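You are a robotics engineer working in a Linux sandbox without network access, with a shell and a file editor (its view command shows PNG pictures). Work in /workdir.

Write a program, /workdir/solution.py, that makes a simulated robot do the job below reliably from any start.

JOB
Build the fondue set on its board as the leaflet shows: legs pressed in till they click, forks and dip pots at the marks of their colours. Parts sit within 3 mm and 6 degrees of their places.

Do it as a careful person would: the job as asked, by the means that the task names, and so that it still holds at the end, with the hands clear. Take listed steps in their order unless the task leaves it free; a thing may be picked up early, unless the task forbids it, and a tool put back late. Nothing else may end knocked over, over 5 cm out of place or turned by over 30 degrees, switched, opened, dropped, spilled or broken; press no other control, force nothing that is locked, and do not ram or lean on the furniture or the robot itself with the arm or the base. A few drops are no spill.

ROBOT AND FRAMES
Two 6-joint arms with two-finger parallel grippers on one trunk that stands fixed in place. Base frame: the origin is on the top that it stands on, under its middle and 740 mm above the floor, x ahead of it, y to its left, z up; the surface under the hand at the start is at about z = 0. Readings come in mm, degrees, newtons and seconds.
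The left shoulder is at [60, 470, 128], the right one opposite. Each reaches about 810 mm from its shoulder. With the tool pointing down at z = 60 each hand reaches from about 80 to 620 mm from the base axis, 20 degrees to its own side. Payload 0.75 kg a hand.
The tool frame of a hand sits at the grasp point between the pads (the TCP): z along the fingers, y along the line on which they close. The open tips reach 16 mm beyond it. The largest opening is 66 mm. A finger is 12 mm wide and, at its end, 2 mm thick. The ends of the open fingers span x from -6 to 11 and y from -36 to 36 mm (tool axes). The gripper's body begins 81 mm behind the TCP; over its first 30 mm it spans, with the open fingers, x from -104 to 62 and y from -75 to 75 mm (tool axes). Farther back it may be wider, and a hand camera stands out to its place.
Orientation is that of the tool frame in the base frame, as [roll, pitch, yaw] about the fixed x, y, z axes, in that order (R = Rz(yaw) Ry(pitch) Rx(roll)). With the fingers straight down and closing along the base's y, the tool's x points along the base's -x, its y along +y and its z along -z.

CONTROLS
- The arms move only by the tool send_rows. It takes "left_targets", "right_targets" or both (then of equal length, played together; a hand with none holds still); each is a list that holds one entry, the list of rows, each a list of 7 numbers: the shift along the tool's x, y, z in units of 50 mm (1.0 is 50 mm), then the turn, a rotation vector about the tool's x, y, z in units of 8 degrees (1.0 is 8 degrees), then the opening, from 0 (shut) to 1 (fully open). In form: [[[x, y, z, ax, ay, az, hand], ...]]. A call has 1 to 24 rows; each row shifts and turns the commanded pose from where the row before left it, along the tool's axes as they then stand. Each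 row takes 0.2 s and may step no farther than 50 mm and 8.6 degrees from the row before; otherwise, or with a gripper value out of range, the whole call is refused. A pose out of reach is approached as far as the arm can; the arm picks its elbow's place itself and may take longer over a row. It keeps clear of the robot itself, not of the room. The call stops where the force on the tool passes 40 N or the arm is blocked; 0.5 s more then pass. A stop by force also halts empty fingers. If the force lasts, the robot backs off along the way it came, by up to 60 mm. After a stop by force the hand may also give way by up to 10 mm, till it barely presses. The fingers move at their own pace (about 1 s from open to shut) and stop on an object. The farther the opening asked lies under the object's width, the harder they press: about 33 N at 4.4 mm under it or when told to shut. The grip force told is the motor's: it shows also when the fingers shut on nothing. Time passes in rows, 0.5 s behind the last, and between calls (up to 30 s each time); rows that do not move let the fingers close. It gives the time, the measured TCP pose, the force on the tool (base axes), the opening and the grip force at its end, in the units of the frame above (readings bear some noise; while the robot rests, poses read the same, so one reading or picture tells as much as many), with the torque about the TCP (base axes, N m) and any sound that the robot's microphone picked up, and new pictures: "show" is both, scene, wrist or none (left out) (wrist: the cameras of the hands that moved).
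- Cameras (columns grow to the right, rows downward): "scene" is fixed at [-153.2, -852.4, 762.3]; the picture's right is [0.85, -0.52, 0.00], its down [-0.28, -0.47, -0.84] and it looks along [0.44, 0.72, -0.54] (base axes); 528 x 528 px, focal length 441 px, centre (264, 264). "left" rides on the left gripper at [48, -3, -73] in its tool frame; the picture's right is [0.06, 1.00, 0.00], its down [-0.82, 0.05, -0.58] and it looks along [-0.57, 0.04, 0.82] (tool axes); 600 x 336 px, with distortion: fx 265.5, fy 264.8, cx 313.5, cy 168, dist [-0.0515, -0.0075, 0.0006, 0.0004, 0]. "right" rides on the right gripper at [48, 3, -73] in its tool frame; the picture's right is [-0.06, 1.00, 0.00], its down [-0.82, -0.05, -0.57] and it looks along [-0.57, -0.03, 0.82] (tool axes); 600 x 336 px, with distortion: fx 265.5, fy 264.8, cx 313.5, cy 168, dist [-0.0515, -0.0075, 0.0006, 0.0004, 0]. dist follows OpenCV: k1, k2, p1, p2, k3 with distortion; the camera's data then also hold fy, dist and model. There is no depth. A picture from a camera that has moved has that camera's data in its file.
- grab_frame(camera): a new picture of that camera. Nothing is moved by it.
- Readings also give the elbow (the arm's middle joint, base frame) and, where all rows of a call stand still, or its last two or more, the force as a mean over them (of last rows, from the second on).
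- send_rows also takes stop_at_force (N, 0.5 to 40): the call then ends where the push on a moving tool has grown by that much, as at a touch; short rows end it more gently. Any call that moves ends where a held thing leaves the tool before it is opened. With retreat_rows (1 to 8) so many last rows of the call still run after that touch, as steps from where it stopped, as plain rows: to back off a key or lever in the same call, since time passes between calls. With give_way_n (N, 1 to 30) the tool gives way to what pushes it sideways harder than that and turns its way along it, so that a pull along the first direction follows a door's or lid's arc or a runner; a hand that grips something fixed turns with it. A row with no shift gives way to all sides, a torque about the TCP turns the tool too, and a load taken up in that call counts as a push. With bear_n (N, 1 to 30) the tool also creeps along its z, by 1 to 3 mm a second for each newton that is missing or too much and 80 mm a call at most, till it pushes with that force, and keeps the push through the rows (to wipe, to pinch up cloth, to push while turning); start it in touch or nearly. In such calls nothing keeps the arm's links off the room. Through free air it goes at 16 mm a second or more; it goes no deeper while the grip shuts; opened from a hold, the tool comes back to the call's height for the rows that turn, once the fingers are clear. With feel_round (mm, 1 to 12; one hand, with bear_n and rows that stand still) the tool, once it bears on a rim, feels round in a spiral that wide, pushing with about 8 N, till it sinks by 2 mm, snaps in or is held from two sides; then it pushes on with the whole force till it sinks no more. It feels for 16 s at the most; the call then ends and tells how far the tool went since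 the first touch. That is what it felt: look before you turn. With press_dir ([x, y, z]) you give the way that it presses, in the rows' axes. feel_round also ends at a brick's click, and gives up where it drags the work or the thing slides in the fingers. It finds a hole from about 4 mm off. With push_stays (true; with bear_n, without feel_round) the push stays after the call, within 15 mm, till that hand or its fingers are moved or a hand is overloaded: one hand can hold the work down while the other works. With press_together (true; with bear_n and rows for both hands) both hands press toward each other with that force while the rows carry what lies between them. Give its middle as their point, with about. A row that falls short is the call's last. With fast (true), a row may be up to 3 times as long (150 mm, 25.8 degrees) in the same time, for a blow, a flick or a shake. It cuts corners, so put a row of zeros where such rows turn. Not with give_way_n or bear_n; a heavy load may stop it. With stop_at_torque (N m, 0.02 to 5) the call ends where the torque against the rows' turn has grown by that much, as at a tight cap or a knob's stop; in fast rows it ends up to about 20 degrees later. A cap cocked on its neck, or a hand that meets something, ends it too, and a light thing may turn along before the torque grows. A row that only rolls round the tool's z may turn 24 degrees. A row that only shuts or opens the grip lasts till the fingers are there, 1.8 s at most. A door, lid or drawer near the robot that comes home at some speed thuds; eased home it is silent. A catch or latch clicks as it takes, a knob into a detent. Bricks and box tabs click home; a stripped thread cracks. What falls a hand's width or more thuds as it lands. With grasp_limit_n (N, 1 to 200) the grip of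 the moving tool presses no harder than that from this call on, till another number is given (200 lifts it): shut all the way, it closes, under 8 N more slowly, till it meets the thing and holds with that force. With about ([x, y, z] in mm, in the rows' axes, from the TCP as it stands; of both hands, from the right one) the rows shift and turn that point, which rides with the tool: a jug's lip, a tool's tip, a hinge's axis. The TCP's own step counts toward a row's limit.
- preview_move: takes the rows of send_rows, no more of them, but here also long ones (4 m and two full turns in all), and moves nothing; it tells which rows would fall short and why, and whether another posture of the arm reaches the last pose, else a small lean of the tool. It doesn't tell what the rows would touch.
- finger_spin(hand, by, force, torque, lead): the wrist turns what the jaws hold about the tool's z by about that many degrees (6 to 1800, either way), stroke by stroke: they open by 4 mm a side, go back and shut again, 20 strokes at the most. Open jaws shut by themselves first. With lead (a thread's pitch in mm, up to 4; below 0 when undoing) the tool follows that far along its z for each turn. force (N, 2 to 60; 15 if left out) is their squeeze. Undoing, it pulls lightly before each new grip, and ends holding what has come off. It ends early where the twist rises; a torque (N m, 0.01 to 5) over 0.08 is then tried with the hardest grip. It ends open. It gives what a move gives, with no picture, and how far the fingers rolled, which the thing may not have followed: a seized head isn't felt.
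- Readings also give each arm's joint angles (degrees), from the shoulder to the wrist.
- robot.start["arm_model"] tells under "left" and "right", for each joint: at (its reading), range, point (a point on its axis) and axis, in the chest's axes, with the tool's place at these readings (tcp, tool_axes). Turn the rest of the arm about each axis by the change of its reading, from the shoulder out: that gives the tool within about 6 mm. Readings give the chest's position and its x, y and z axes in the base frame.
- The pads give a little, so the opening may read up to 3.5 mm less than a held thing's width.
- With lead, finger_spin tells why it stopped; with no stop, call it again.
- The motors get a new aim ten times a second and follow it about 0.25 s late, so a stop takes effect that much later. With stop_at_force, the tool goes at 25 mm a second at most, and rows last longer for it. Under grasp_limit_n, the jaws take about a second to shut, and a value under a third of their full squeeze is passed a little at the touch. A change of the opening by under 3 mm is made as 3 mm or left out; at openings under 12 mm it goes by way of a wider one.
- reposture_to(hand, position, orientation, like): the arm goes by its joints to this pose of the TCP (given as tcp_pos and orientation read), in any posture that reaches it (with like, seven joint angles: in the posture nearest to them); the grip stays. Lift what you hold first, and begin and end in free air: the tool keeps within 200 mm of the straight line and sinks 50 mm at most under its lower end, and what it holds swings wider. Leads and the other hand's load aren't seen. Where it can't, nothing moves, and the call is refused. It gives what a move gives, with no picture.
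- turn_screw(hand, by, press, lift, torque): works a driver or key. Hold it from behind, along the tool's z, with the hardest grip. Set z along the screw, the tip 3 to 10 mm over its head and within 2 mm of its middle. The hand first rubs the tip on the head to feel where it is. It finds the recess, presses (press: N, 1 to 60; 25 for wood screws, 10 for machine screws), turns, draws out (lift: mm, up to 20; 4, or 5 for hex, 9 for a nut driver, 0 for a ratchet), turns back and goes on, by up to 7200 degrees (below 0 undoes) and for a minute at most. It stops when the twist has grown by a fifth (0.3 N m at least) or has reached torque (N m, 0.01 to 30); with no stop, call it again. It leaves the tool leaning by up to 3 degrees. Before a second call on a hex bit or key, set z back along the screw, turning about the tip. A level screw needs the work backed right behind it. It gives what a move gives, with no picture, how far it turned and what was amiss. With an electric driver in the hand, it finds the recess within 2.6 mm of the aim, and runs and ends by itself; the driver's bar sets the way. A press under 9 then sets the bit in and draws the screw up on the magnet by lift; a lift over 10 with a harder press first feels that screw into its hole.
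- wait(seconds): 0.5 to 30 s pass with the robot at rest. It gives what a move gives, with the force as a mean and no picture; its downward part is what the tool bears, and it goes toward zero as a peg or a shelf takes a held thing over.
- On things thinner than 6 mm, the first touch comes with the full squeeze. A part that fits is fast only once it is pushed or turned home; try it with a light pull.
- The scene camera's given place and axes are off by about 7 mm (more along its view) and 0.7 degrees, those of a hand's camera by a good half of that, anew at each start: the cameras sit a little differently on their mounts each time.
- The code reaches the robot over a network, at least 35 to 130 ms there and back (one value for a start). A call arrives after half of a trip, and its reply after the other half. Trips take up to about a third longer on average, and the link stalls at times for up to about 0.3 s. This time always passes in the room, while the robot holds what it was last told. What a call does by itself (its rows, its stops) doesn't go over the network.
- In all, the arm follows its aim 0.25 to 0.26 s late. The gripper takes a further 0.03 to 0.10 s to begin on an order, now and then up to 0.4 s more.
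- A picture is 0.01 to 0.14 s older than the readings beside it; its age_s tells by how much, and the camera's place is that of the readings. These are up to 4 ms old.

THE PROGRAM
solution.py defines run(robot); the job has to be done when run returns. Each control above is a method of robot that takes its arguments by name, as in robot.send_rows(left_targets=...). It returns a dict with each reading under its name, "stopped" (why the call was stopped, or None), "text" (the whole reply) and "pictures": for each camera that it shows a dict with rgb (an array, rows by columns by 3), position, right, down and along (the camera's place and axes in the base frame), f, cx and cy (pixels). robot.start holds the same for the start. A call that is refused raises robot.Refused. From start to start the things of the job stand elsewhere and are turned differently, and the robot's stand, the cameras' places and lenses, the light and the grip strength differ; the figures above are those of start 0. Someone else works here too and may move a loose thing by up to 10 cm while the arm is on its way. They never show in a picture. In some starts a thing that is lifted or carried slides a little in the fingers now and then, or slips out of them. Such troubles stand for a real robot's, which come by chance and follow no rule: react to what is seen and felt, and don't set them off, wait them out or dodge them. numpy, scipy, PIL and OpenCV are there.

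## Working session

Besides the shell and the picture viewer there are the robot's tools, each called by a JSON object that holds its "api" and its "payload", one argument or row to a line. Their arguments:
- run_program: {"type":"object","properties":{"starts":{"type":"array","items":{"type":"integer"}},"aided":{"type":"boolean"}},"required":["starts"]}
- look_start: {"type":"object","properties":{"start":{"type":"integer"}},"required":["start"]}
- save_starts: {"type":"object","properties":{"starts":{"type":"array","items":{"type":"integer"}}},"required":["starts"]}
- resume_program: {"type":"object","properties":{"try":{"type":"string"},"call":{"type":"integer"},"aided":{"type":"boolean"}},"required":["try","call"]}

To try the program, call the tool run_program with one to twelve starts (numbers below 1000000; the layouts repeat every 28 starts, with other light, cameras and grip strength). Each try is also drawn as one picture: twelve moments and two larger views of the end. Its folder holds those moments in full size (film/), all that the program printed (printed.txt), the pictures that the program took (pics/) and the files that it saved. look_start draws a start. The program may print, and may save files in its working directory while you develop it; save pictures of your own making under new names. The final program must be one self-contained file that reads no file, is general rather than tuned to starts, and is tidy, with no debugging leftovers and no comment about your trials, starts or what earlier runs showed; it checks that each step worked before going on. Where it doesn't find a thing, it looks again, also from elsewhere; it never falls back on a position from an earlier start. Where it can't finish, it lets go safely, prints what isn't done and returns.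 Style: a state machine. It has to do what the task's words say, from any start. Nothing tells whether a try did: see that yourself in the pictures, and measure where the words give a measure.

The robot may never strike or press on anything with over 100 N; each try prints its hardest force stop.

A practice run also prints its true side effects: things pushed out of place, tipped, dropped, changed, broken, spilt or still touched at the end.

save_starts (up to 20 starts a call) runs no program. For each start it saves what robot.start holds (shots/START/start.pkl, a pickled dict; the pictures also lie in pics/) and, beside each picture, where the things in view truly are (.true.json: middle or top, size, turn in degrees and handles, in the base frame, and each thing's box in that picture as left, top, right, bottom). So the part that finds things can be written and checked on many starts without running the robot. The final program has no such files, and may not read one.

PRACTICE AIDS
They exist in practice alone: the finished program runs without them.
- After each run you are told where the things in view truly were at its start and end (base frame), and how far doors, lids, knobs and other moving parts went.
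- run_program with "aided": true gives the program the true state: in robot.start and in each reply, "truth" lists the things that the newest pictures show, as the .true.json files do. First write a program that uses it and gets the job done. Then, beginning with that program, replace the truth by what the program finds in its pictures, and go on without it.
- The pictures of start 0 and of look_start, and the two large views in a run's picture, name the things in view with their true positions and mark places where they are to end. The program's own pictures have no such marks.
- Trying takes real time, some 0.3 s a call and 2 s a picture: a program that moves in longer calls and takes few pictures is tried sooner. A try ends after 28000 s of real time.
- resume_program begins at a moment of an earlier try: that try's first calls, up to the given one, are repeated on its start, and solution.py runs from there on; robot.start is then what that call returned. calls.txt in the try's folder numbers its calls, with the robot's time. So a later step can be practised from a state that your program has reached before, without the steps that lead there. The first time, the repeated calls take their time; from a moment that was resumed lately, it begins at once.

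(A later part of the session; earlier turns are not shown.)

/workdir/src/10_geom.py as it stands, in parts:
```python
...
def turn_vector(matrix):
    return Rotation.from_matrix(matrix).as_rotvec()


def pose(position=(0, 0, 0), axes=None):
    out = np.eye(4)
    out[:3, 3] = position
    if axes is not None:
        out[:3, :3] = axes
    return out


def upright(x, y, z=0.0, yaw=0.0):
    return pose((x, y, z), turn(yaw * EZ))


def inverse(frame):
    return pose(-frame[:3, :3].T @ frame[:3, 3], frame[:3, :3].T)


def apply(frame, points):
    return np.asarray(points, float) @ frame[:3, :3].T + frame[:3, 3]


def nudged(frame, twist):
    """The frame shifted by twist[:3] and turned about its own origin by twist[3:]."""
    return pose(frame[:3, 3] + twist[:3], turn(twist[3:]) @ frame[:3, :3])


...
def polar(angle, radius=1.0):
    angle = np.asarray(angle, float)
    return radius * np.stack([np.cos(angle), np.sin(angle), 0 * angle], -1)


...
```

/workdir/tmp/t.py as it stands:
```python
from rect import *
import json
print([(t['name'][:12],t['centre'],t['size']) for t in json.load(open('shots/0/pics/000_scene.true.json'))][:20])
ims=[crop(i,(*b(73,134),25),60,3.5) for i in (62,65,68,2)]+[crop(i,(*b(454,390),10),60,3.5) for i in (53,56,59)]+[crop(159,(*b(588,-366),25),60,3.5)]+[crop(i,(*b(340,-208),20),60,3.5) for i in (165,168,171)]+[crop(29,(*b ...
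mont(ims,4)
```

View /workdir/tmp/a.png

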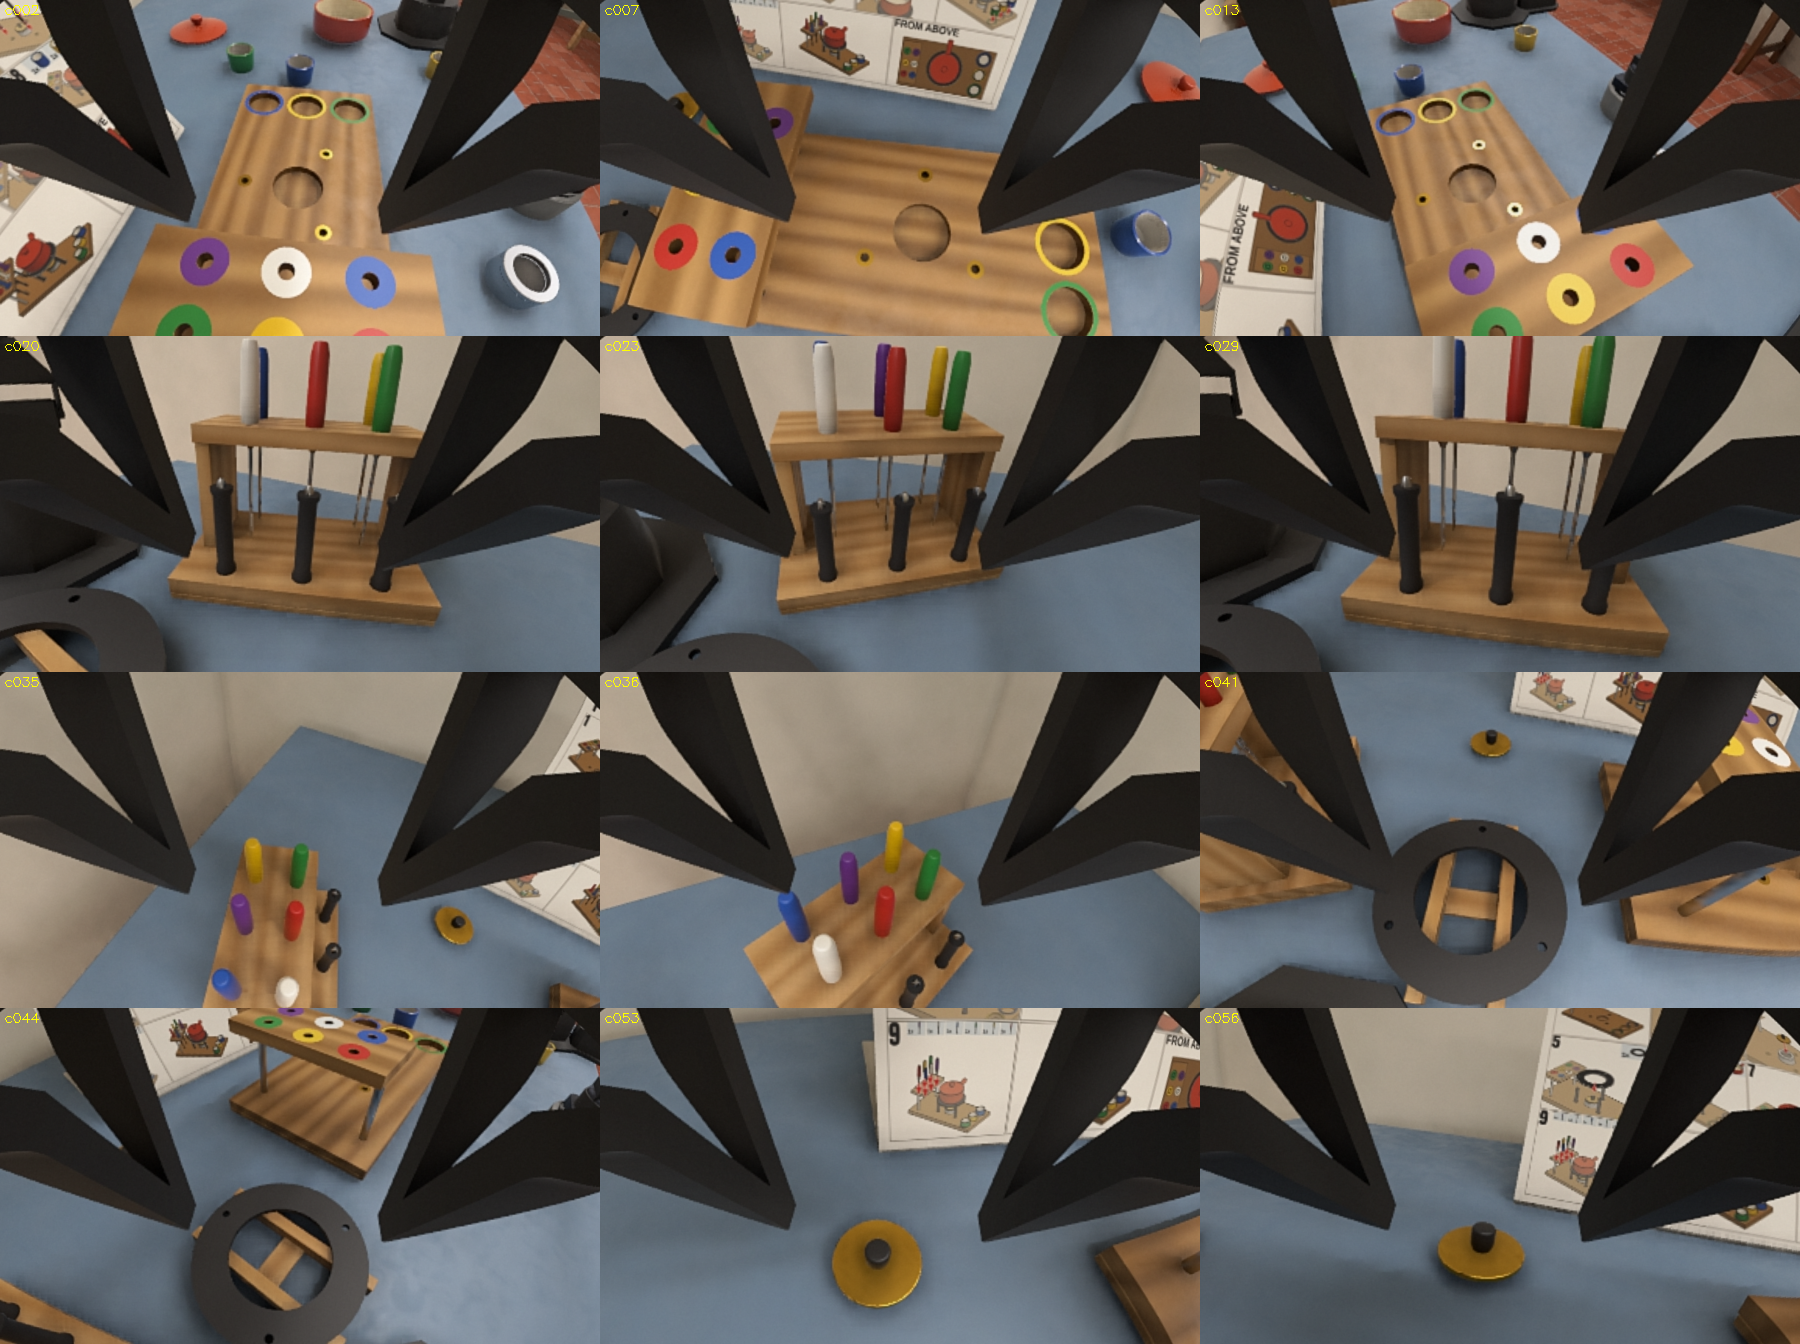

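```bash
cd /workdir; python3 - <<'E'
import json
j=json.load(open('shots/0/pics/000_scene.true.json'))
print(str(j)[:600])
E
sed -i '/^print(/d' tmp/t.py; rm tmp/a.png; python3 tmp/t.py
```

```text
{'time_s': 0.0, 'things': [{'name': 'red fondue fork', 'centre': [304.0, 581.0, 106.0], 'size': [15.0, 15.0, 160.0], 'yaw': -70.0, 'tilt': 0, 'foot_top_z': [26.0, 186.0], 'box': [160, 172, 168, 212]}, {'name': 'yellow fondue fork', 'centre': [338.0, 636.0, 106.0], 'size': [15.0, 15.0, 160.0], 'yaw': -70.0, 'tilt': 0, 'foot_top_z': [26.0, 186.0], 'box': [164, 166, 171, 205]}, {'name': 'green fondue fork', 'centre': [351.0, 598.0, 106.0], 'size': [15.0, 15.0, 160.0], 'yaw': -70.0, 'tilt': 0, 'foot_top_z': [26.0, 186.0], 'box': [171, 168, 178, 207]}, {'name': 'blue fondue fork', 'centre': [244.0,
```

View /workdir/tmp/a.png

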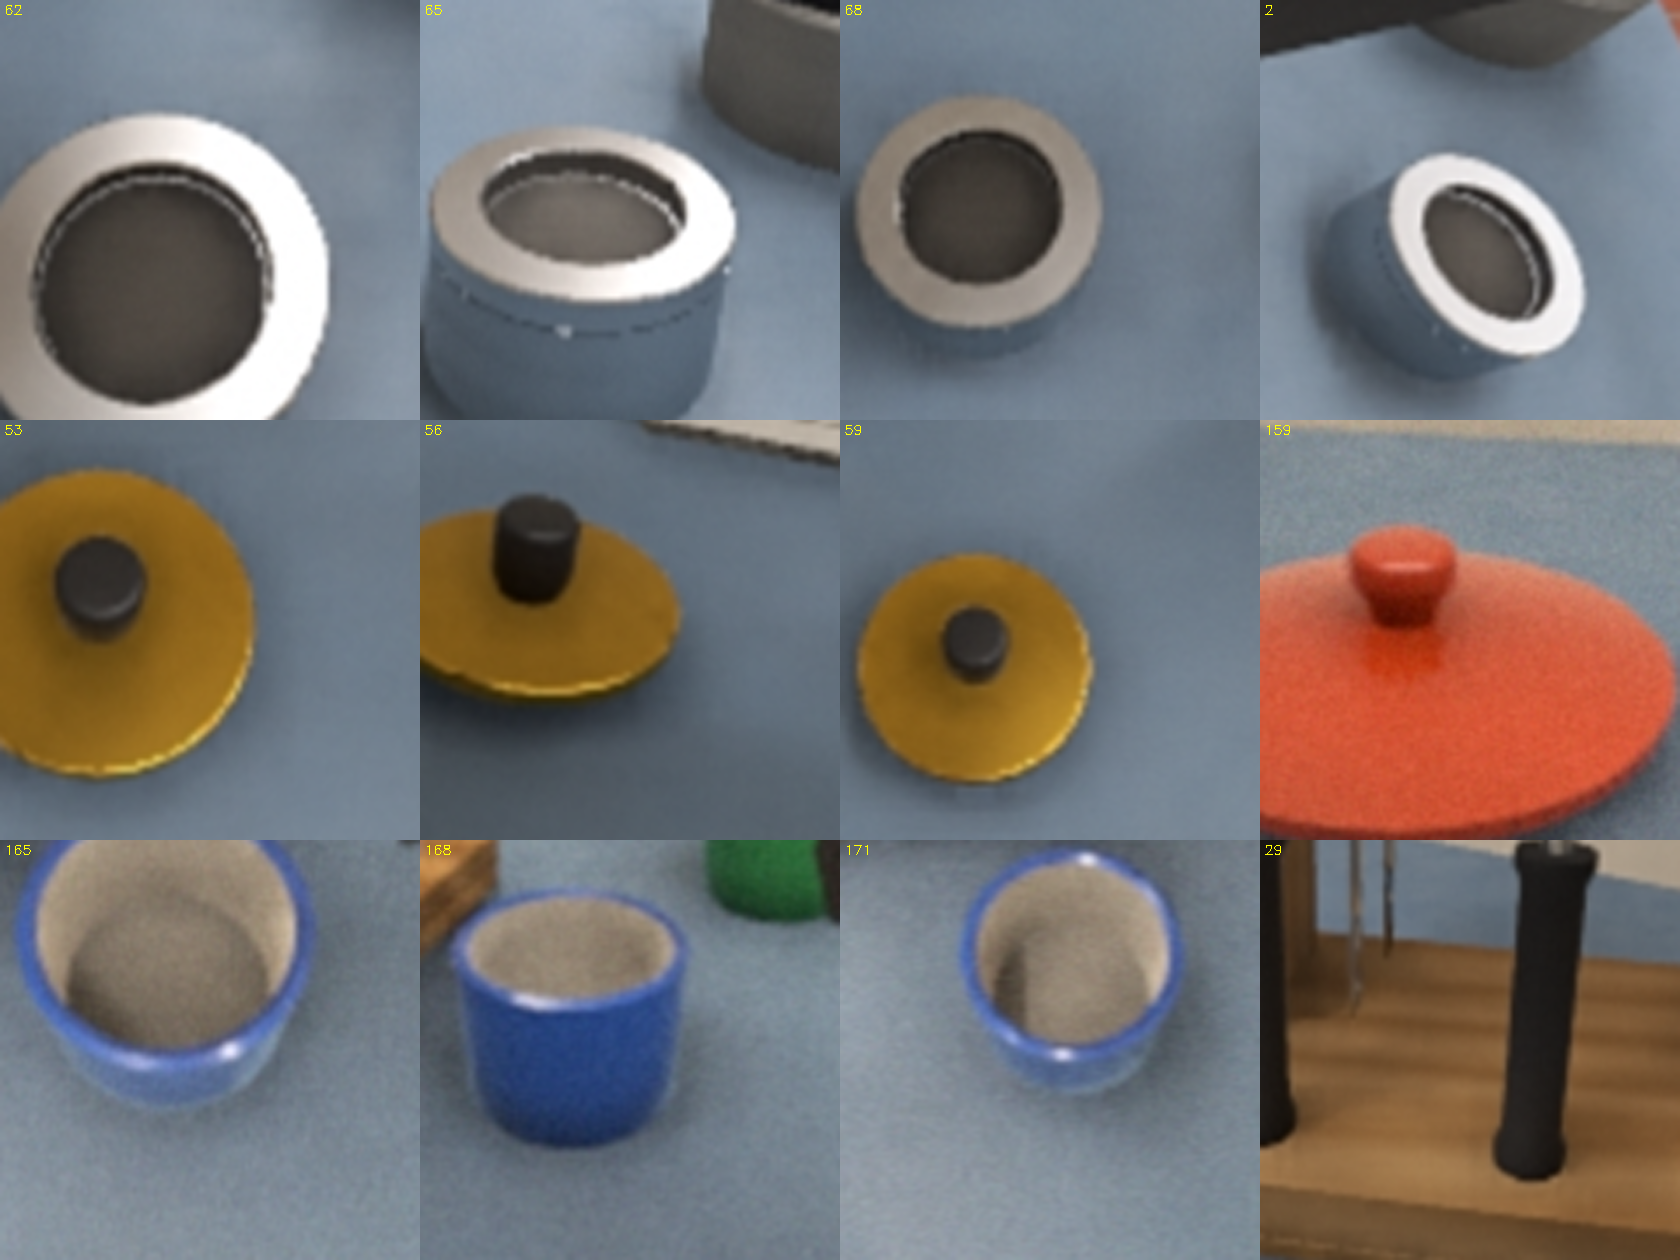

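```bash
cd /workdir; cat > src/20_vision.py <<'E'


# ---------------------------------------------------------------- pictures

TABLE_RGB = np.array([112.0, 128.0, 142.0])

# A pixel has a tone where every row (r, g, b, constant) gives more than zero.
TONES = {
    "table": [(-1.09, 0, 1, 0), (1.55, 0, -1, 0), (-.47, 1, -.47, 0), (.55, -1, .55, 0), (0, 1, 0, -70)],
    "red": [(1, -1.7, 0, -5), (0, 1, -.62, 6), (0, -.62, 1, 14)],
    "yellow": [(0, 1, -2, -5), (-.62, 1, 0, 0), (1, -1, 0, 0)],
    "green": [(-1.25, 1, 0, -6), (0, 1, -1.15, -6)],
    "blue": [(0, -1.3, 1, -5), (-1.05, 1, 0, 0)],
    "purple": [(0, -1.3, 1, -5), (1, -1.05, 0, -3)],
    "white": [(0, 0, 1, -125), (-.78, 0, 1, 0), (1, 0, -1, 4)],
    "cream": [(0, 0, 1, -60), (-.58, 0, 1, 0), (1, 0, -1, 0)],
    "brass": [(0, 1, -2.2, 0), (-.52, 1, 0, 0), (1, -1.1, 0, -10)],
    "black": [(-1, 0, 0, 88), (0, 0, -1, 85), (-.65, 0, 1, 4), (1, 0, -.75, 4), (.65, -1, .65, 4)],
    "wood": [(1, -1.15, 0, 0), (-.58, 1, 0, 0), (0, 1, -1.2, 0), (0, -.42, 1, 0)],
}

# The mix of r, g and b that falls off outwards across an edge; None takes any change.
CONTRASTS = {
    "red": (.7, -.7, -.2), "yellow": (0, .6, -.8), "green": (-.7, .7, 0), "blue": (-.7, 0, .7),
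    "purple": (0, -.8, .6), "white": (0, 0, 1), "dark": (-.6, -.6, -.3), "warm": (.7, 0, -.7),
    "brass": (.3, .3, -.9),
}


class View:
    """One picture, balanced on the table's colour, with the pose of its camera."""

    def __init__(self, picture, eye, gains):
        self.eye = eye
        self.focal = np.array([picture["f"], picture.get("fy", picture["f"])])
        self.centre = np.array([picture["cx"], picture["cy"]])
        self.lens = picture.get("dist", np.zeros(5))
        rgb = cv2.GaussianBlur(np.asarray(picture["rgb"], np.float32), (0, 0), 0.7)
        self.gains = balance(rgb, gains)
        self.rgb = rgb * self.gains.astype(np.float32)
        self.hidden = np.zeros(rgb.shape[:2], np.uint8)

    def project(self, points):
        local = (np.asarray(points, float) - self.eye[:3, 3]) @ self.eye[:3, :3]
        depth = np.maximum(local[..., 2], 1e-3)
        x, y = np.clip(local[..., 0] / depth, -50, 50), np.clip(local[..., 1] / depth, -50, 50)
        r2 = np.minimum(x * x + y * y, 2.5)
        k1, k2, p1, p2, k3 = self.lens
        scale = 1 + r2 * (k1 + r2 * (k2 + r2 * k3)) + 2 * (p1 * y + p2 * x) * (r2 < 2.5)
        return np.stack([x * scale + p2 * r2, y * scale + p1 * r2], -1) * self.focal + self.centre

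    def depth(self, points):
        return (np.asarray(points, float) - self.eye[:3, 3]) @ self.eye[:3, 2]

    def tone(self, name):
        rows = np.array(TONES[name], np.float32)
        return ((self.rgb @ rows[:, :3].T + rows[:, 3]).min(-1) > 0).astype(np.float32)

    def cover(self, hulls, margin=3):
        """A mask of the pixels that lie behind the fingers or in any of the convex hulls."""
        mask = np.zeros_like(self.hidden)
        for hull in hulls:
            ahead = hull[self.depth(hull) > 10]
            if len(ahead) > 2:
                cv2.fillConvexPoly(mask, cv2.convexHull(self.project(ahead).round().astype(np.int32)), 1)
        return cv2.dilate(mask, np.ones((2 * margin + 1,) * 2, np.uint8)) | self.hidden


def sample(image, pixels, outside=0):
    pixels = pixels.astype(np.float32)
    return cv2.remap(image, pixels[..., 0], pixels[..., 1], cv2.INTER_LINEAR, borderValue=outside)


def balance(rgb, gains):
    """Channel gains that give the table its usual colour; the old ones if too little of it shows."""
    red, green, blue = np.moveaxis(rgb[::3, ::3], -1, 0) + 1
    table = ((blue > 1.08 * red) & (blue < 1.65 * red) & (green > 55)
             & (abs(green / np.sqrt(red * blue) - 1.02) < 0.06))
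    if table.mean() < 0.08:
        return gains
    return TABLE_RGB / np.median(rgb[::3, ::3][table], 0)


# ---------------------------------------------------------------- fitting outlines to pictures

@dataclass
class Rim:
    """A level circle; `side` keeps only its arc that is far from (+1) or near to (-1) the eye."""
    radius: float
    z: float
    contrast: str = None
    side: int = 0
    at: tuple = (0, 0)
    hollow: bool = False

    def trace(self, eye):
        out = polar(np.linspace(0, 2 * np.pi, int(np.clip(2 * self.radius, 16, 72)), endpoint=False))
        points = np.r_[self.at, self.z] + self.radius * out
        rays = points - eye
        keep = self.side * (rays * out).sum(1) >= 0.05 * abs(self.side) * norm(rays, axis=1)
        return points[keep], np.cross(EZ, out)[keep], (-out if self.hollow else out)[keep]


@dataclass
class Flanks:
    """The two straight outlines of an upright cone, from (radius, z) to (radius, z)."""
    low: tuple
    high: tuple
    contrast: str = None
    at: tuple = (0, 0)

    def trace(self, eye):
        (r0, z0), (r1, z1) = self.low, self.high
        offset = eye[:2] - self.at
        cosine = (r0 + (eye[2] - z0) * (r1 - r0) / (z1 - z0)) / max(norm(offset), 1e-6)
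        if abs(cosine) > 0.9:
            return np.zeros((3, 0, 3))
        share = np.linspace(0, 1, int(np.clip((z1 - z0) / 2.5, 3, 20)))
        out = np.repeat(polar(np.arctan2(offset[1], offset[0]) + np.arccos(cosine) * np.array([1, -1])), len(share), 0)
        along = (r1 - r0) * out + (z1 - z0) * EZ
        return np.r_[self.at, z0] + r0 * out + np.tile(share, 2)[:, None] * along, along / (z1 - z0), out


@dataclass
class Border:
    """A straight edge; `out` points away from the face that it bounds."""
    start: tuple
    end: tuple
    out: tuple
    contrast: str = None

    def trace(self, eye):
        along = np.subtract(self.end, self.start)
        points = np.linspace(self.start, self.end, int(np.clip(norm(along) / 4, 6, 24)))
        return points, np.tile(along / norm(along), (len(points), 1)), np.tile(self.out, (len(points), 1))


@dataclass
class Fit:
    frame: np.ndarray
    covariance: np.ndarray
    matched: int
    share: float


def find_edges(view, mask, edges, frame, window):
    """Looks across the expected outline. Gives the model points that the picture should show,
    their normals in the picture, the pixels found and whether each was found at all."""
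    traces = [edge.trace(apply(inverse(frame), view.eye[:3, 3])) for edge in edges]
    points, along, out = (np.vstack([trace[k] for trace in traces]) for k in range(3))
    if not len(points):
        return points, np.zeros((0, 2)), np.zeros((0, 2)), np.zeros(0, bool)
    mix = np.repeat([CONTRASTS.get(edge.contrast, (0, 0, 0)) for edge in edges], [len(t[0]) for t in traces], 0)
    pixels = view.project(apply(frame, points))
    tangent = view.project(apply(frame, points + 0.1 * along)) - pixels
    normal = tangent[:, ::-1] * (1, -1) / (norm(tangent, axis=1)[:, None] + 1e-9)
    normal *= np.sign(((view.project(apply(frame, points + 0.1 * out)) - pixels) * normal).sum(1))[:, None]
    steps = np.arange(-window - 1.5, window + 1.6, 0.5)
    grid = pixels[:, None] + normal[:, None] * steps[:, None]
    colours = sample(view.rgb, grid)
    change = colours[:, :-4] - colours[:, 4:]
    strength = np.where(mix.any(1)[:, None], (change * mix[:, None]).sum(-1), norm(change, axis=-1))
    blocked = sample(mask, grid, 1) > 0
    blocked = blocked[:, :-4] | blocked[:, 4:]
    before, middle, after = strength[:, :-2], strength[:, 1:-1], strength[:, 2:]
    peaks = (middle > before) & (middle >= after) & (middle > 9) & ~blocked[:, 1:-1]
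    offsets = steps[3:-3] + 0.25 * (before - after) / np.minimum(before - 2 * middle + after, -1e-6)
    best = np.where(peaks, np.sqrt(abs(middle)) / (1 + (offsets / window) ** 2), 0).argmax(1)
    rows = np.arange(len(points))
    shown = ~blocked[:, blocked.shape[1] // 2] & (view.depth(apply(frame, points)) > 30)
    found = pixels + normal * offsets[rows, best][:, None]
    return points[shown], normal[shown], found[shown], peaks[rows, best][shown]


def fit_outline(edges, sights, guess, prior, pivot=None, windows=(9, 6, 4, 2.5, 2)):
    """The pose at which the edges best match the (view, mask) pairs, given a Gaussian prior
    on its twist about the pivot."""
    pivot = pose(guess[:3, 3] if pivot is None else pivot)
    anchor, twist, weight = inverse(pivot) @ guess, np.zeros(6), np.linalg.inv(prior)
    for window in windows:
        seen = [(view, *find_edges(view, mask, edges, nudged(pivot, twist) @ anchor, window)) for view, mask in sights]
        for _ in range(4):
            moved = nudged(pivot, twist)
            misses, slopes = [], []
            for view, points, normal, found, hit in seen:
                world = apply(moved @ anchor, points[hit])
                across = ((view.project(world + np.vstack([0 * EX, 0.01 * np.eye(3)])[:, None]) - found[hit])
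                          * normal[hit]).sum(-1)
                slope = (across[1:] - across[0]).T / 0.01
                misses.append(across[0])
                slopes.append(np.hstack([slope, np.cross(world - moved[:3, 3], slope)]))
            miss, slope = np.concatenate(misses), np.vstack(slopes)
            trust = 1 / (1 + (miss / (0.3 * window)) ** 2) ** 2 / max(0.25 * window, 0.7) ** 2
            information = weight + slope.T @ (slope * trust[:, None])
            twist = twist - np.linalg.solve(information, weight @ twist + slope.T @ (miss * trust))
    matched = int((abs(miss) < 1.2).sum())
    return Fit(nudged(pivot, twist) @ anchor, np.linalg.inv(information), matched,
               matched / max(sum(len(entry[1]) for entry in seen), 1))
E
cat > dev/lib.py <<'E'
import glob,pickle,sys,os
for f in sorted(glob.glob('/workdir/src/*.py')):
    if os.environ.get('UPTO') and os.path.basename(f)[:2]>os.environ['UPTO']: continue
    exec(compile(open(f).read(),f,'exec'),globals())
np.set_printoptions(precision=2,suppress=True,linewidth=200)
PIC=dict(f=265.5,fy=264.8,cx=313.5,cy=168.,dist=np.array([-0.0515,-0.0075,0.0006,0.0004,0]))
def v6():
    V=pickle.load(open('/workdir/tmp/v6.pkl','rb'));out={};g=np.ones(3)
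    for i,e in V.items():
        v=View(dict(PIC,rgb=e['rgb']),pose(e['t'],e['R'].T),g);g=v.gains;v.mount=pose(e['mp'],e['mR'].T);v.gap=e['gap'];v.fit=e['fit'];out[i]=v
    return out
def mont(ims,cols,f='/workdir/tmp/a.png'):
    H=max(i.shape[0] for i in ims);W=max(i.shape[1] for i in ims)
    ims=[np.pad(i,((0,H-i.shape[0]),(0,W-i.shape[1]),(0,0))) for i in ims]
    while len(ims)%cols: ims.append(np.zeros_like(ims[0]))
    cv2.imwrite(f,np.vstack([np.hstack(ims[j:j+cols]) for j in range(0,len(ims),cols)]))
def draw(v,items,sc=2,box=None,label='',mask=None):
    """items: [(edges,frame)]; box: half size in px around the first item"""
    im=np.clip(v.rgb,0,255).astype(np.uint8)[...,::-1].copy()
    if mask is not None: im[mask>0]=im[mask>0]*.6+np.array([60,0,60])
    im=cv2.resize(im,None,fx=sc,fy=sc,interpolation=cv2.INTER_CUBIC);c=None
    for edges,fr in items:
        P=[e.trace(apply(inverse(fr),v.eye[:3,3]))[0] for e in edges] if not isinstance(edges,np.ndarray) else [edges]
        U=(v.project(apply(fr,np.vstack(P)))+.5)*sc-.5
        if c is None: c=(U.min(0)+U.max(0))/2
        for u in U: cv2.circle(im,tuple(int(round(x)) for x in u),1,(0,255,0),-1)
    if box: im=cv2.getRectSubPix(im,(int(2*box*sc),int(2*box*sc)),(float(np.clip(c[0],0,599*sc)),float(np.clip(c[1],0,335*sc))))
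    im=im[::-1,::-1].copy();cv2.putText(im,str(label),(4,14),0,.45,(0,255,255),1);return im
E
cat > tmp/t.py <<'E'
import sys;sys.path.insert(0,'dev')
from lib import *
V=v6();ims=[]
for i in (53,156,248,251):
    im=cv2.resize(np.clip(V[i].rgb*1.8,0,255).astype(np.uint8)[...,::-1],None,fx=1.5,fy=1.5)
    for x in range(0,600,50):
        cv2.putText(im,str(x),(int(x*1.5),12),0,.4,(0,255,255),1)
        for y in range(0,336,50): cv2.circle(im,(int(x*1.5),int(y*1.5)),2,(0,255,0),-1);cv2.putText(im,str(y),(0,int(y*1.5)),0,.4,(0,255,255),1)
    ims.append(im);print(i,V[i].gap,V[i].mount[:3,3])
mont(ims,2)
E
rm -f tmp/a.png; python3 tmp/t.py
```

```text
53 66.1 [ 42.46  -3.11 -68.95]
156 66.1 [ 55.31   0.82 -77.88]
248 45.8 [ 55.31   0.82 -77.88]
251 0.0 [ 55.31   0.82 -77.88]
```

View /workdir/tmp/a.png

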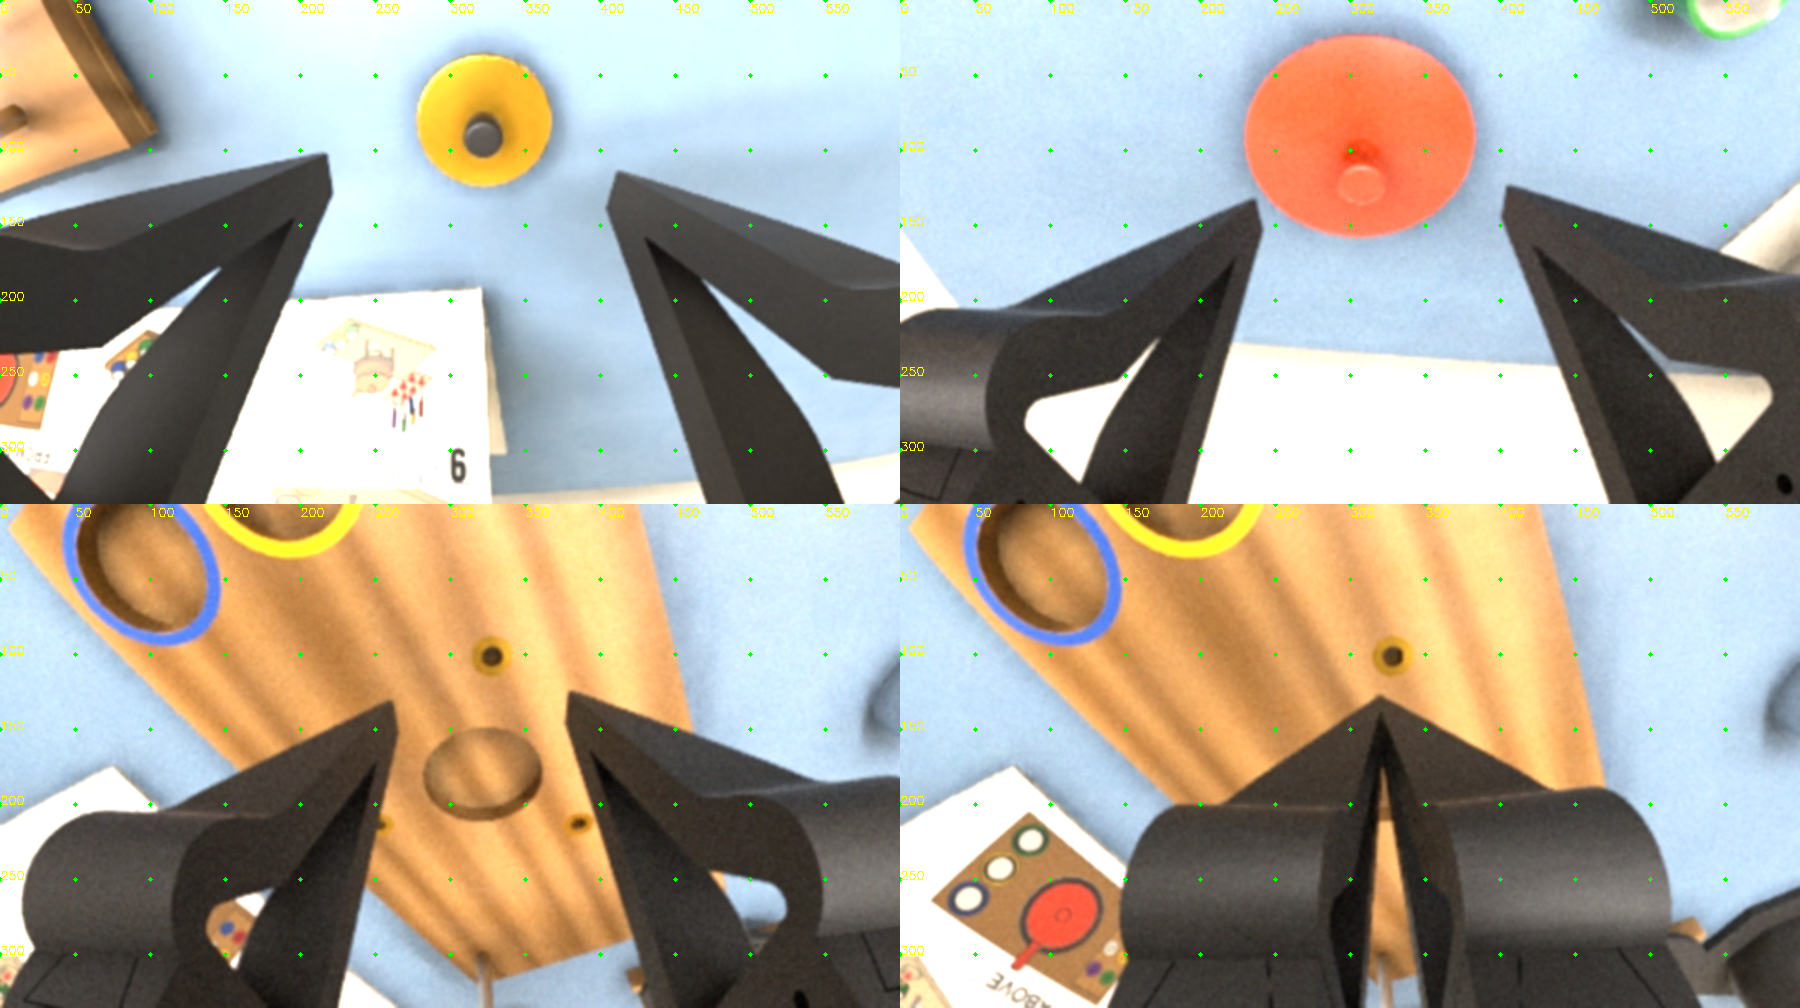

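```bash
cd /workdir; cat > tmp/t.py <<'E'
import sys;sys.path.insert(0,'dev')
from lib import *
from scipy.optimize import least_squares
V=v6()
for v in V.values(): v.eye=v.mount
O={'A':{53:[(218,102),(412,114)],156:[(237,133),(404,123)],248:[(260,132),(379,125)],251:[(319,127),(319,127)]},
'B':{53:[(221,130),(405,138)],156:[(242,153),(402,143)],248:[(265,152),(377,144)]},
'apex':{53:[(195,146),(430,158)],156:[(222,175),(422,163)],248:[(250,174),(393,165)]},
'corner':{53:[(68,167),(556,191)],156:[(143,209),(516,191)],248:[(184,205),(468,193)],251:[(293,199),(352,197)]},
'outer':{156:[(75,205),(600,183)],248:[(107,205),(548,186)],251:[(216,200),(432,190)]},
'cyl':{248:[(60,207),None],251:[(175,202),(478,189)]},
'cyl2':{248:[(14,270),None],251:[(146,270),(512,255)]},
'hole':{53:[(68,231),(554,252)],156:[(148,251),(514,240)],248:[(188,252),(470,242)]},
}
for n,o in O.items():
    def r(x): return np.concatenate([V[i].project(np.array([x[0],s*(x[1]+V[i].gap/2),x[2]]))-u for i,U in o.items() for s,u in zip((-1,1),U) if u])
    s=least_squares(r,[5,2,0]);print(n,s.x,abs(s.fun).max().round(1))
for i,U in {53:[(138,335),(471,335)],156:[(192,335),(473,335)],248:[(226,335),(436,335)]}.items():
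    for s,u in zip((-1,1),U):
        for y0 in (1,3):
            print(i,least_squares(lambda x:V[i].project(np.array([x[0],s*(y0+V[i].gap/2),x[1]]))-u,[0,-20]).x,end=' ')
    print()
E
python3 tmp/t.py
```

```text
A [ 8.06  0.14 16.15] 2.1
B [-3.25  1.24 19.19] 2.0
apex [ 1.18  2.3  -1.96] 1.9
corner [ 18.09   6.54 -36.88] 6.9
outer [ 21.52  21.   -39.62] 11.9
cyl [ 24.41  27.06 -42.92] 5.3
cyl2 [ 24.02  25.36 -56.72] 4.7
hole [  8.44   7.72 -41.69] 6.7
53 [-14.61 -47.32] 53 [-18.3  -45.92] 53 [-15.43 -45.26] 53 [-18.54 -43.99] 
156 [-14.66 -49.53] 156 [-18.67 -47.9 ] 156 [-12.65 -52.37] 156 [-16.74 -50.83] 
248 [-11.19 -50.88] 248 [-16.57 -48.7 ] 248 [ -8.33 -53.42] 248 [-13.84 -51.3 ] 
```

```bash
cd /workdir; cat >> dev/lib.py <<'E'
def finger_hulls(gap):
    S=[(17,-5,9,2.5),(-38,-16,21,21),(-45,-18,26,29),(-60,-20,26,32)]
    return [np.array([(x,s*(gap/2+y),z) for z,a,b,w in S for x in (a,b) for y in (0,w)]) for s in (-1,1)]
def hide(v):
    T=v.eye@inverse(v.mount);v.hidden=v.cover([apply(T,h) for h in finger_hulls(v.gap)])
def measure(edges,sights,frames,free=(1,1,0,0,0,0),wins=(8,6,4,3,2,2),zprior=3):
    """sights: list of (view,mask,frame index). adjusts edges in place"""
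    frames=list(frames);nf=len(frames);tot=np.zeros(6*nf+2*len(edges));N=[0]*len(edges)
    W=np.r_[np.tile(np.where(free,1e-3,1e12),nf),np.tile([1/25,1/zprior**2],len(edges))]
    for w in wins:
      for it in range(3):
        J=[];R=[];N=[0]*len(edges);RR=[[] for e in edges]
        for v,m,fi in sights:
            F=frames[fi]
            for k,e in enumerate(edges):
                P,n,u,h=find_edges(v,m,[e],F,w);P,n,u=P[h],n[h],u[h]
                if not len(P): continue
                X=apply(F,P);a=((v.project(X+np.vstack([0*EX,.01*np.eye(3)])[:,None])-u)*n).sum(-1);g=(a[1:]-a[0]).T/.01
                j=np.zeros((len(P),len(tot)));j[:,6*fi:6*fi+6]=np.c_[g,np.cross(X-F[:3,3],g)];gl=g@F[:3,:3];c=6*nf+2*k
                if isinstance(e,Border): j[:,c]=gl@np.array(e.out);j[:,c+1]=gl[:,2]*(abs(e.start[2]-e.end[2])<1e-6)*(e.out[2]==0)
                else:
                    o=(P-np.r_[e.at,0])*(1,1,0);o/=norm(o,axis=1)[:,None];gr=(gl*o).sum(1)
                    if isinstance(e,Rim): j[:,c]=gr;j[:,c+1]=gl[:,2]
                    else: s=(P[:,2]-e.low[1])/(e.high[1]-e.low[1]);j[:,c]=gr*(1-s);j[:,c+1]=gr*s
                J.append(j);R.append(a[0]);N[k]+=len(P);RR[k]+=list(a[0])
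        J=np.vstack(J);R=np.concatenate(R);t=1/(1+(R/(.3*w))**2)**2
        d=-np.linalg.solve(J.T@(J*t[:,None])+np.diag(W),J.T@(R*t)+W*tot);tot+=d
        for fi in range(nf): frames[fi]=nudged(frames[fi],d[6*fi:6*fi+6])
        for k,e in enumerate(edges):
            a,b=d[6*nf+2*k:][:2]
            if isinstance(e,Rim): e.radius+=a;e.z+=b
            elif isinstance(e,Flanks): e.low=(e.low[0]+a,e.low[1]);e.high=(e.high[0]+b,e.high[1])
            else: s=a*np.array(e.out)+b*EZ;e.start=np.array(e.start)+s;e.end=np.array(e.end)+s
    for F in frames: print('frame',F[:3,3],deg(turn_vector(F[:3,:3])))
    for e,n,r in zip(edges,N,RR):
        s=f'Rim r {e.radius:.2f} z {e.z:.2f} side {e.side} at {np.array(e.at)}' if isinstance(e,Rim) else f'Flanks {np.array(e.low)} {np.array(e.high)}' if isinstance(e,Flanks) else f'Border {np.array(e.start)} {np.array(e.end)}'
        print('  ',s,e.contrast,'n',n,'med',np.median(np.abs(r)).round(2) if n else '')
    return frames
E
cat > tmp/t.py <<'E'
import sys;sys.path.insert(0,'dev')
from lib import *
V=v6();ims=[]
for v in V.values(): hide(v)
def B(x,y,yaw=0): return upright(x-320,y-52,0,rad(yaw))
def go(name,edges,idx,F,box,sc=3,**k):
    print(name);F,=measure(edges,[(V[i],V[i].hidden,0) for i in idx],[F],wins=(16,12,8,6,4,3,2,2),**k)
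    for i in idx[:4]: ims.append(draw(V[i],[(edges,F)],sc=170/box,box=box,label=i,mask=V[i].hidden))
    return F
go('burner',[Rim(19,35,'dark'),Rim(29,35),Flanks((30,5),(30,25))],[62,65,68,2],B(73,134),60)
go('snuffer',[Rim(27,7,'brass',1),Rim(27,7,'brass',-1),Rim(7,23,'dark',1),Flanks((7,15),(7,22),'dark')],[53,56,59,41],B(454,390),55)
go('lid',[Rim(65,10,'red',1),Rim(65,7,'red',-1),Rim(12,37,'red',1)],[156,159,162,143],B(588,-366),90)
go('dip',[Rim(22.5,37,'warm'),Rim(26,37,'blue',1),Flanks((24,8),(26,34),'blue'),Rim(23,2,'blue',-1)],[165,168,171,7],B(340,-208),55)
go('pot',[Rim(60,62,'red',hollow=True),Rim(65,61,'red',1),Flanks((62,20),(65,58),'red'),Rim(57,8,'red',-1)],[143,147,150,153,144],B(259,-430),100)
mont(ims,4)
E
rm -f tmp/a.png; python3 tmp/t.py
```

```text
burner
frame [-247.51   83.31   -0.  ] [-0. -0. -0.]
   Rim r 20.28 z 35.06 side 0 at [0 0] dark n 154 med 0.34
   Rim r 29.72 z 34.79 side 0 at [0 0] None n 225 med 0.19
   Flanks [29.87  5.  ] [28.27 25.  ] None n 43 med 0.88
snuffer
frame [133.02 341.     0.  ] [ 0. -0. -0.]
   Rim r 26.68 z 10.11 side 1 at [0 0] brass n 114 med 0.29
   Rim r 26.57 z 8.08 side -1 at [0 0] brass n 80 med 0.34
   Rim r 7.19 z 24.51 side 1 at [0 0] dark n 31 med 0.4
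   Flanks [ 6.96 15.  ] [ 7.29 22.  ] dark n 24 med 0.42
lid
frame [ 269.14 -415.17    0.  ] [-0. -0. -0.]
   Rim r 65.34 z 12.45 side 1 at [0 0] red n 163 med 0.22
   Rim r 64.38 z 7.85 side -1 at [0 0] red n 107 med 0.29
   Rim r 11.72 z 40.74 side 1 at [0 0] red n 23 med 0.24
dip
frame [  19.8  -258.13    0.  ] [ 0.  0. -0.]
   Rim r 22.43 z 38.64 side 0 at [0 0] warm n 161 med 0.24
   Rim r 25.95 z 39.76 side 1 at [0 0] blue n 87 med 0.25
   Flanks [22.67  8.  ] [25.51 34.  ] blue n 67 med 0.45
   Rim r 23.08 z 2.94 side -1 at [0 0] blue n 18 med 0.28
pot
frame [ -57.51 -451.42    0.  ] [-0. -0.  0.]
   Rim r 59.84 z 63.15 side 0 at [0 0] red n 328 med 0.29
   Rim r 64.58 z 64.27 side 1 at [0 0] red n 190 med 0.23
   Flanks [61.92 20.  ] [64.26 58.  ] red n 145 med 0.36
   Rim r 62.49 z 17.50 side -1 at [0 0] red n 94 med 0.4
```

View /workdir/tmp/a.png

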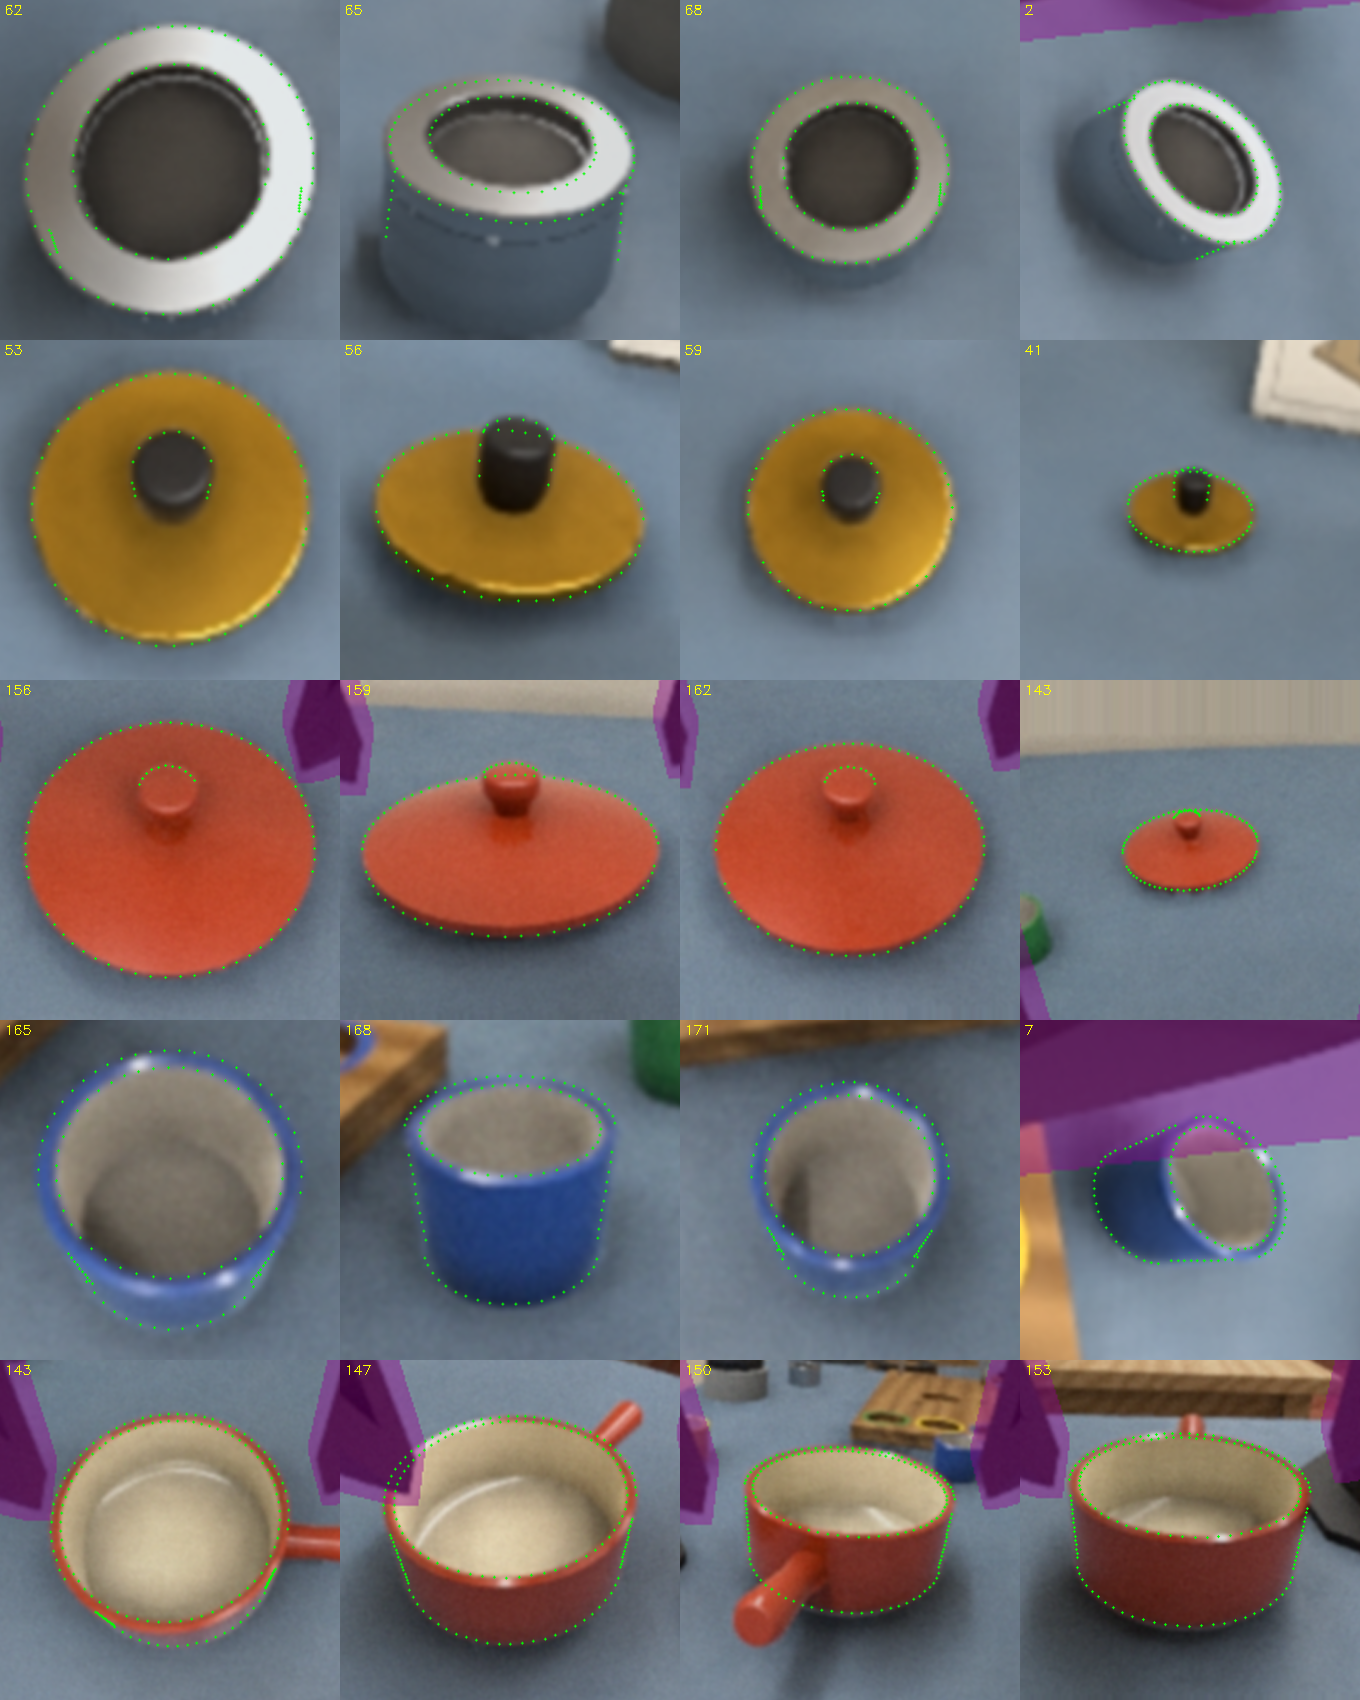

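```bash
cd /workdir; cat > tmp/t.py <<'E'
import sys;sys.path.insert(0,'dev')
from lib import *
V=v6();ims=[]
for v in V.values(): hide(v)
def B(x,y,yaw=0): return upright(x-320,y-50,0,rad(yaw))
def go(name,edges,idx,F,box,show=4,wins=(10,8,6,4,3,2,2),**k):
    print(name);F,=measure(edges,[(V[i],V[i].hidden,0) for i in idx],[F],wins=wins,**k)
    for i in idx[:show]: ims.append(draw(V[i],[(edges,F)],sc=200/box,box=box,label=i,mask=V[i].hidden))
    return F
go('ring',[Rim(76,24,'dark',1),Rim(76,20,'dark',-1),Rim(45,24,'dark',-1,hollow=True),Rim(45,20,'dark',1,hollow=True)]+[Rim(3.5,24,at=tuple(polar(a,66)[:2])) for a in rad([0,120,240])],[41,44,47,50],B(233,382,-8),110,free=(1,1,0,0,0,1))
go('leg',[Flanks((6.5,32),(6.5,80),'dark'),Rim(8,23,'dark',-1),Flanks((8,84),(8,87),'dark')],[20,23,26,29,32],B(319,540),75)
go('fork',[Flanks((6.5,135),(7.5,160),'red'),Flanks((7.5,160),(6.5,182),'red'),Rim(6,185,'red',1),Rim(6,131,'red',-1)],[20,23,35,37,26,32,36,38],B(304,581),60)
mont(ims,4)
E
rm -f tmp/a.png; python3 tmp/t.py
```

```text
ring
frame [-87.37 332.04   0.  ] [ -0.    -0.   -12.23]
   Rim r 76.85 z 25.40 side 1 at [0 0] dark n 188 med 0.2
   Rim r 76.05 z 20.20 side -1 at [0 0] dark n 4 med 0.04
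   Rim r 45.72 z 25.86 side -1 at [0 0] dark n 25 med 0.31
   Rim r 45.05 z 21.13 side 1 at [0 0] dark n 87 med 0.24
   Rim r 10.83 z 25.94 side 0 at [66.  0.] None n 27 med 0.45
   Rim r 11.08 z 25.46 side 0 at [-33.    57.16] None n 18 med 0.64
   Rim r 11.04 z 25.77 side 0 at [-33.   -57.16] None n 25 med 0.4
leg
frame [ -1.68 490.26  -0.  ] [-0.  0. -0.]
   Flanks [ 6.36 32.  ] [ 6.18 80.  ] dark n 190 med 0.16
   Rim r 7.59 z 21.12 side -1 at [0 0] dark n 35 med 0.16
   Flanks [ 6.31 84.  ] [ 7.21 87.  ] dark n 30 med 0.15
fork
frame [-16.7  531.28   0.  ] [ 0. -0. -0.]
   Flanks [  6.97 135.  ] [  6.83 160.  ] red n 160 med 0.2
   Flanks [  6.88 160.  ] [  6.22 182.  ] red n 128 med 0.21
   Rim r 4.99 z 186.91 side 1 at [0 0] red n 56 med 0.25
   Rim r 6.16 z 129.32 side -1 at [0 0] red n 58 med 0.15
```

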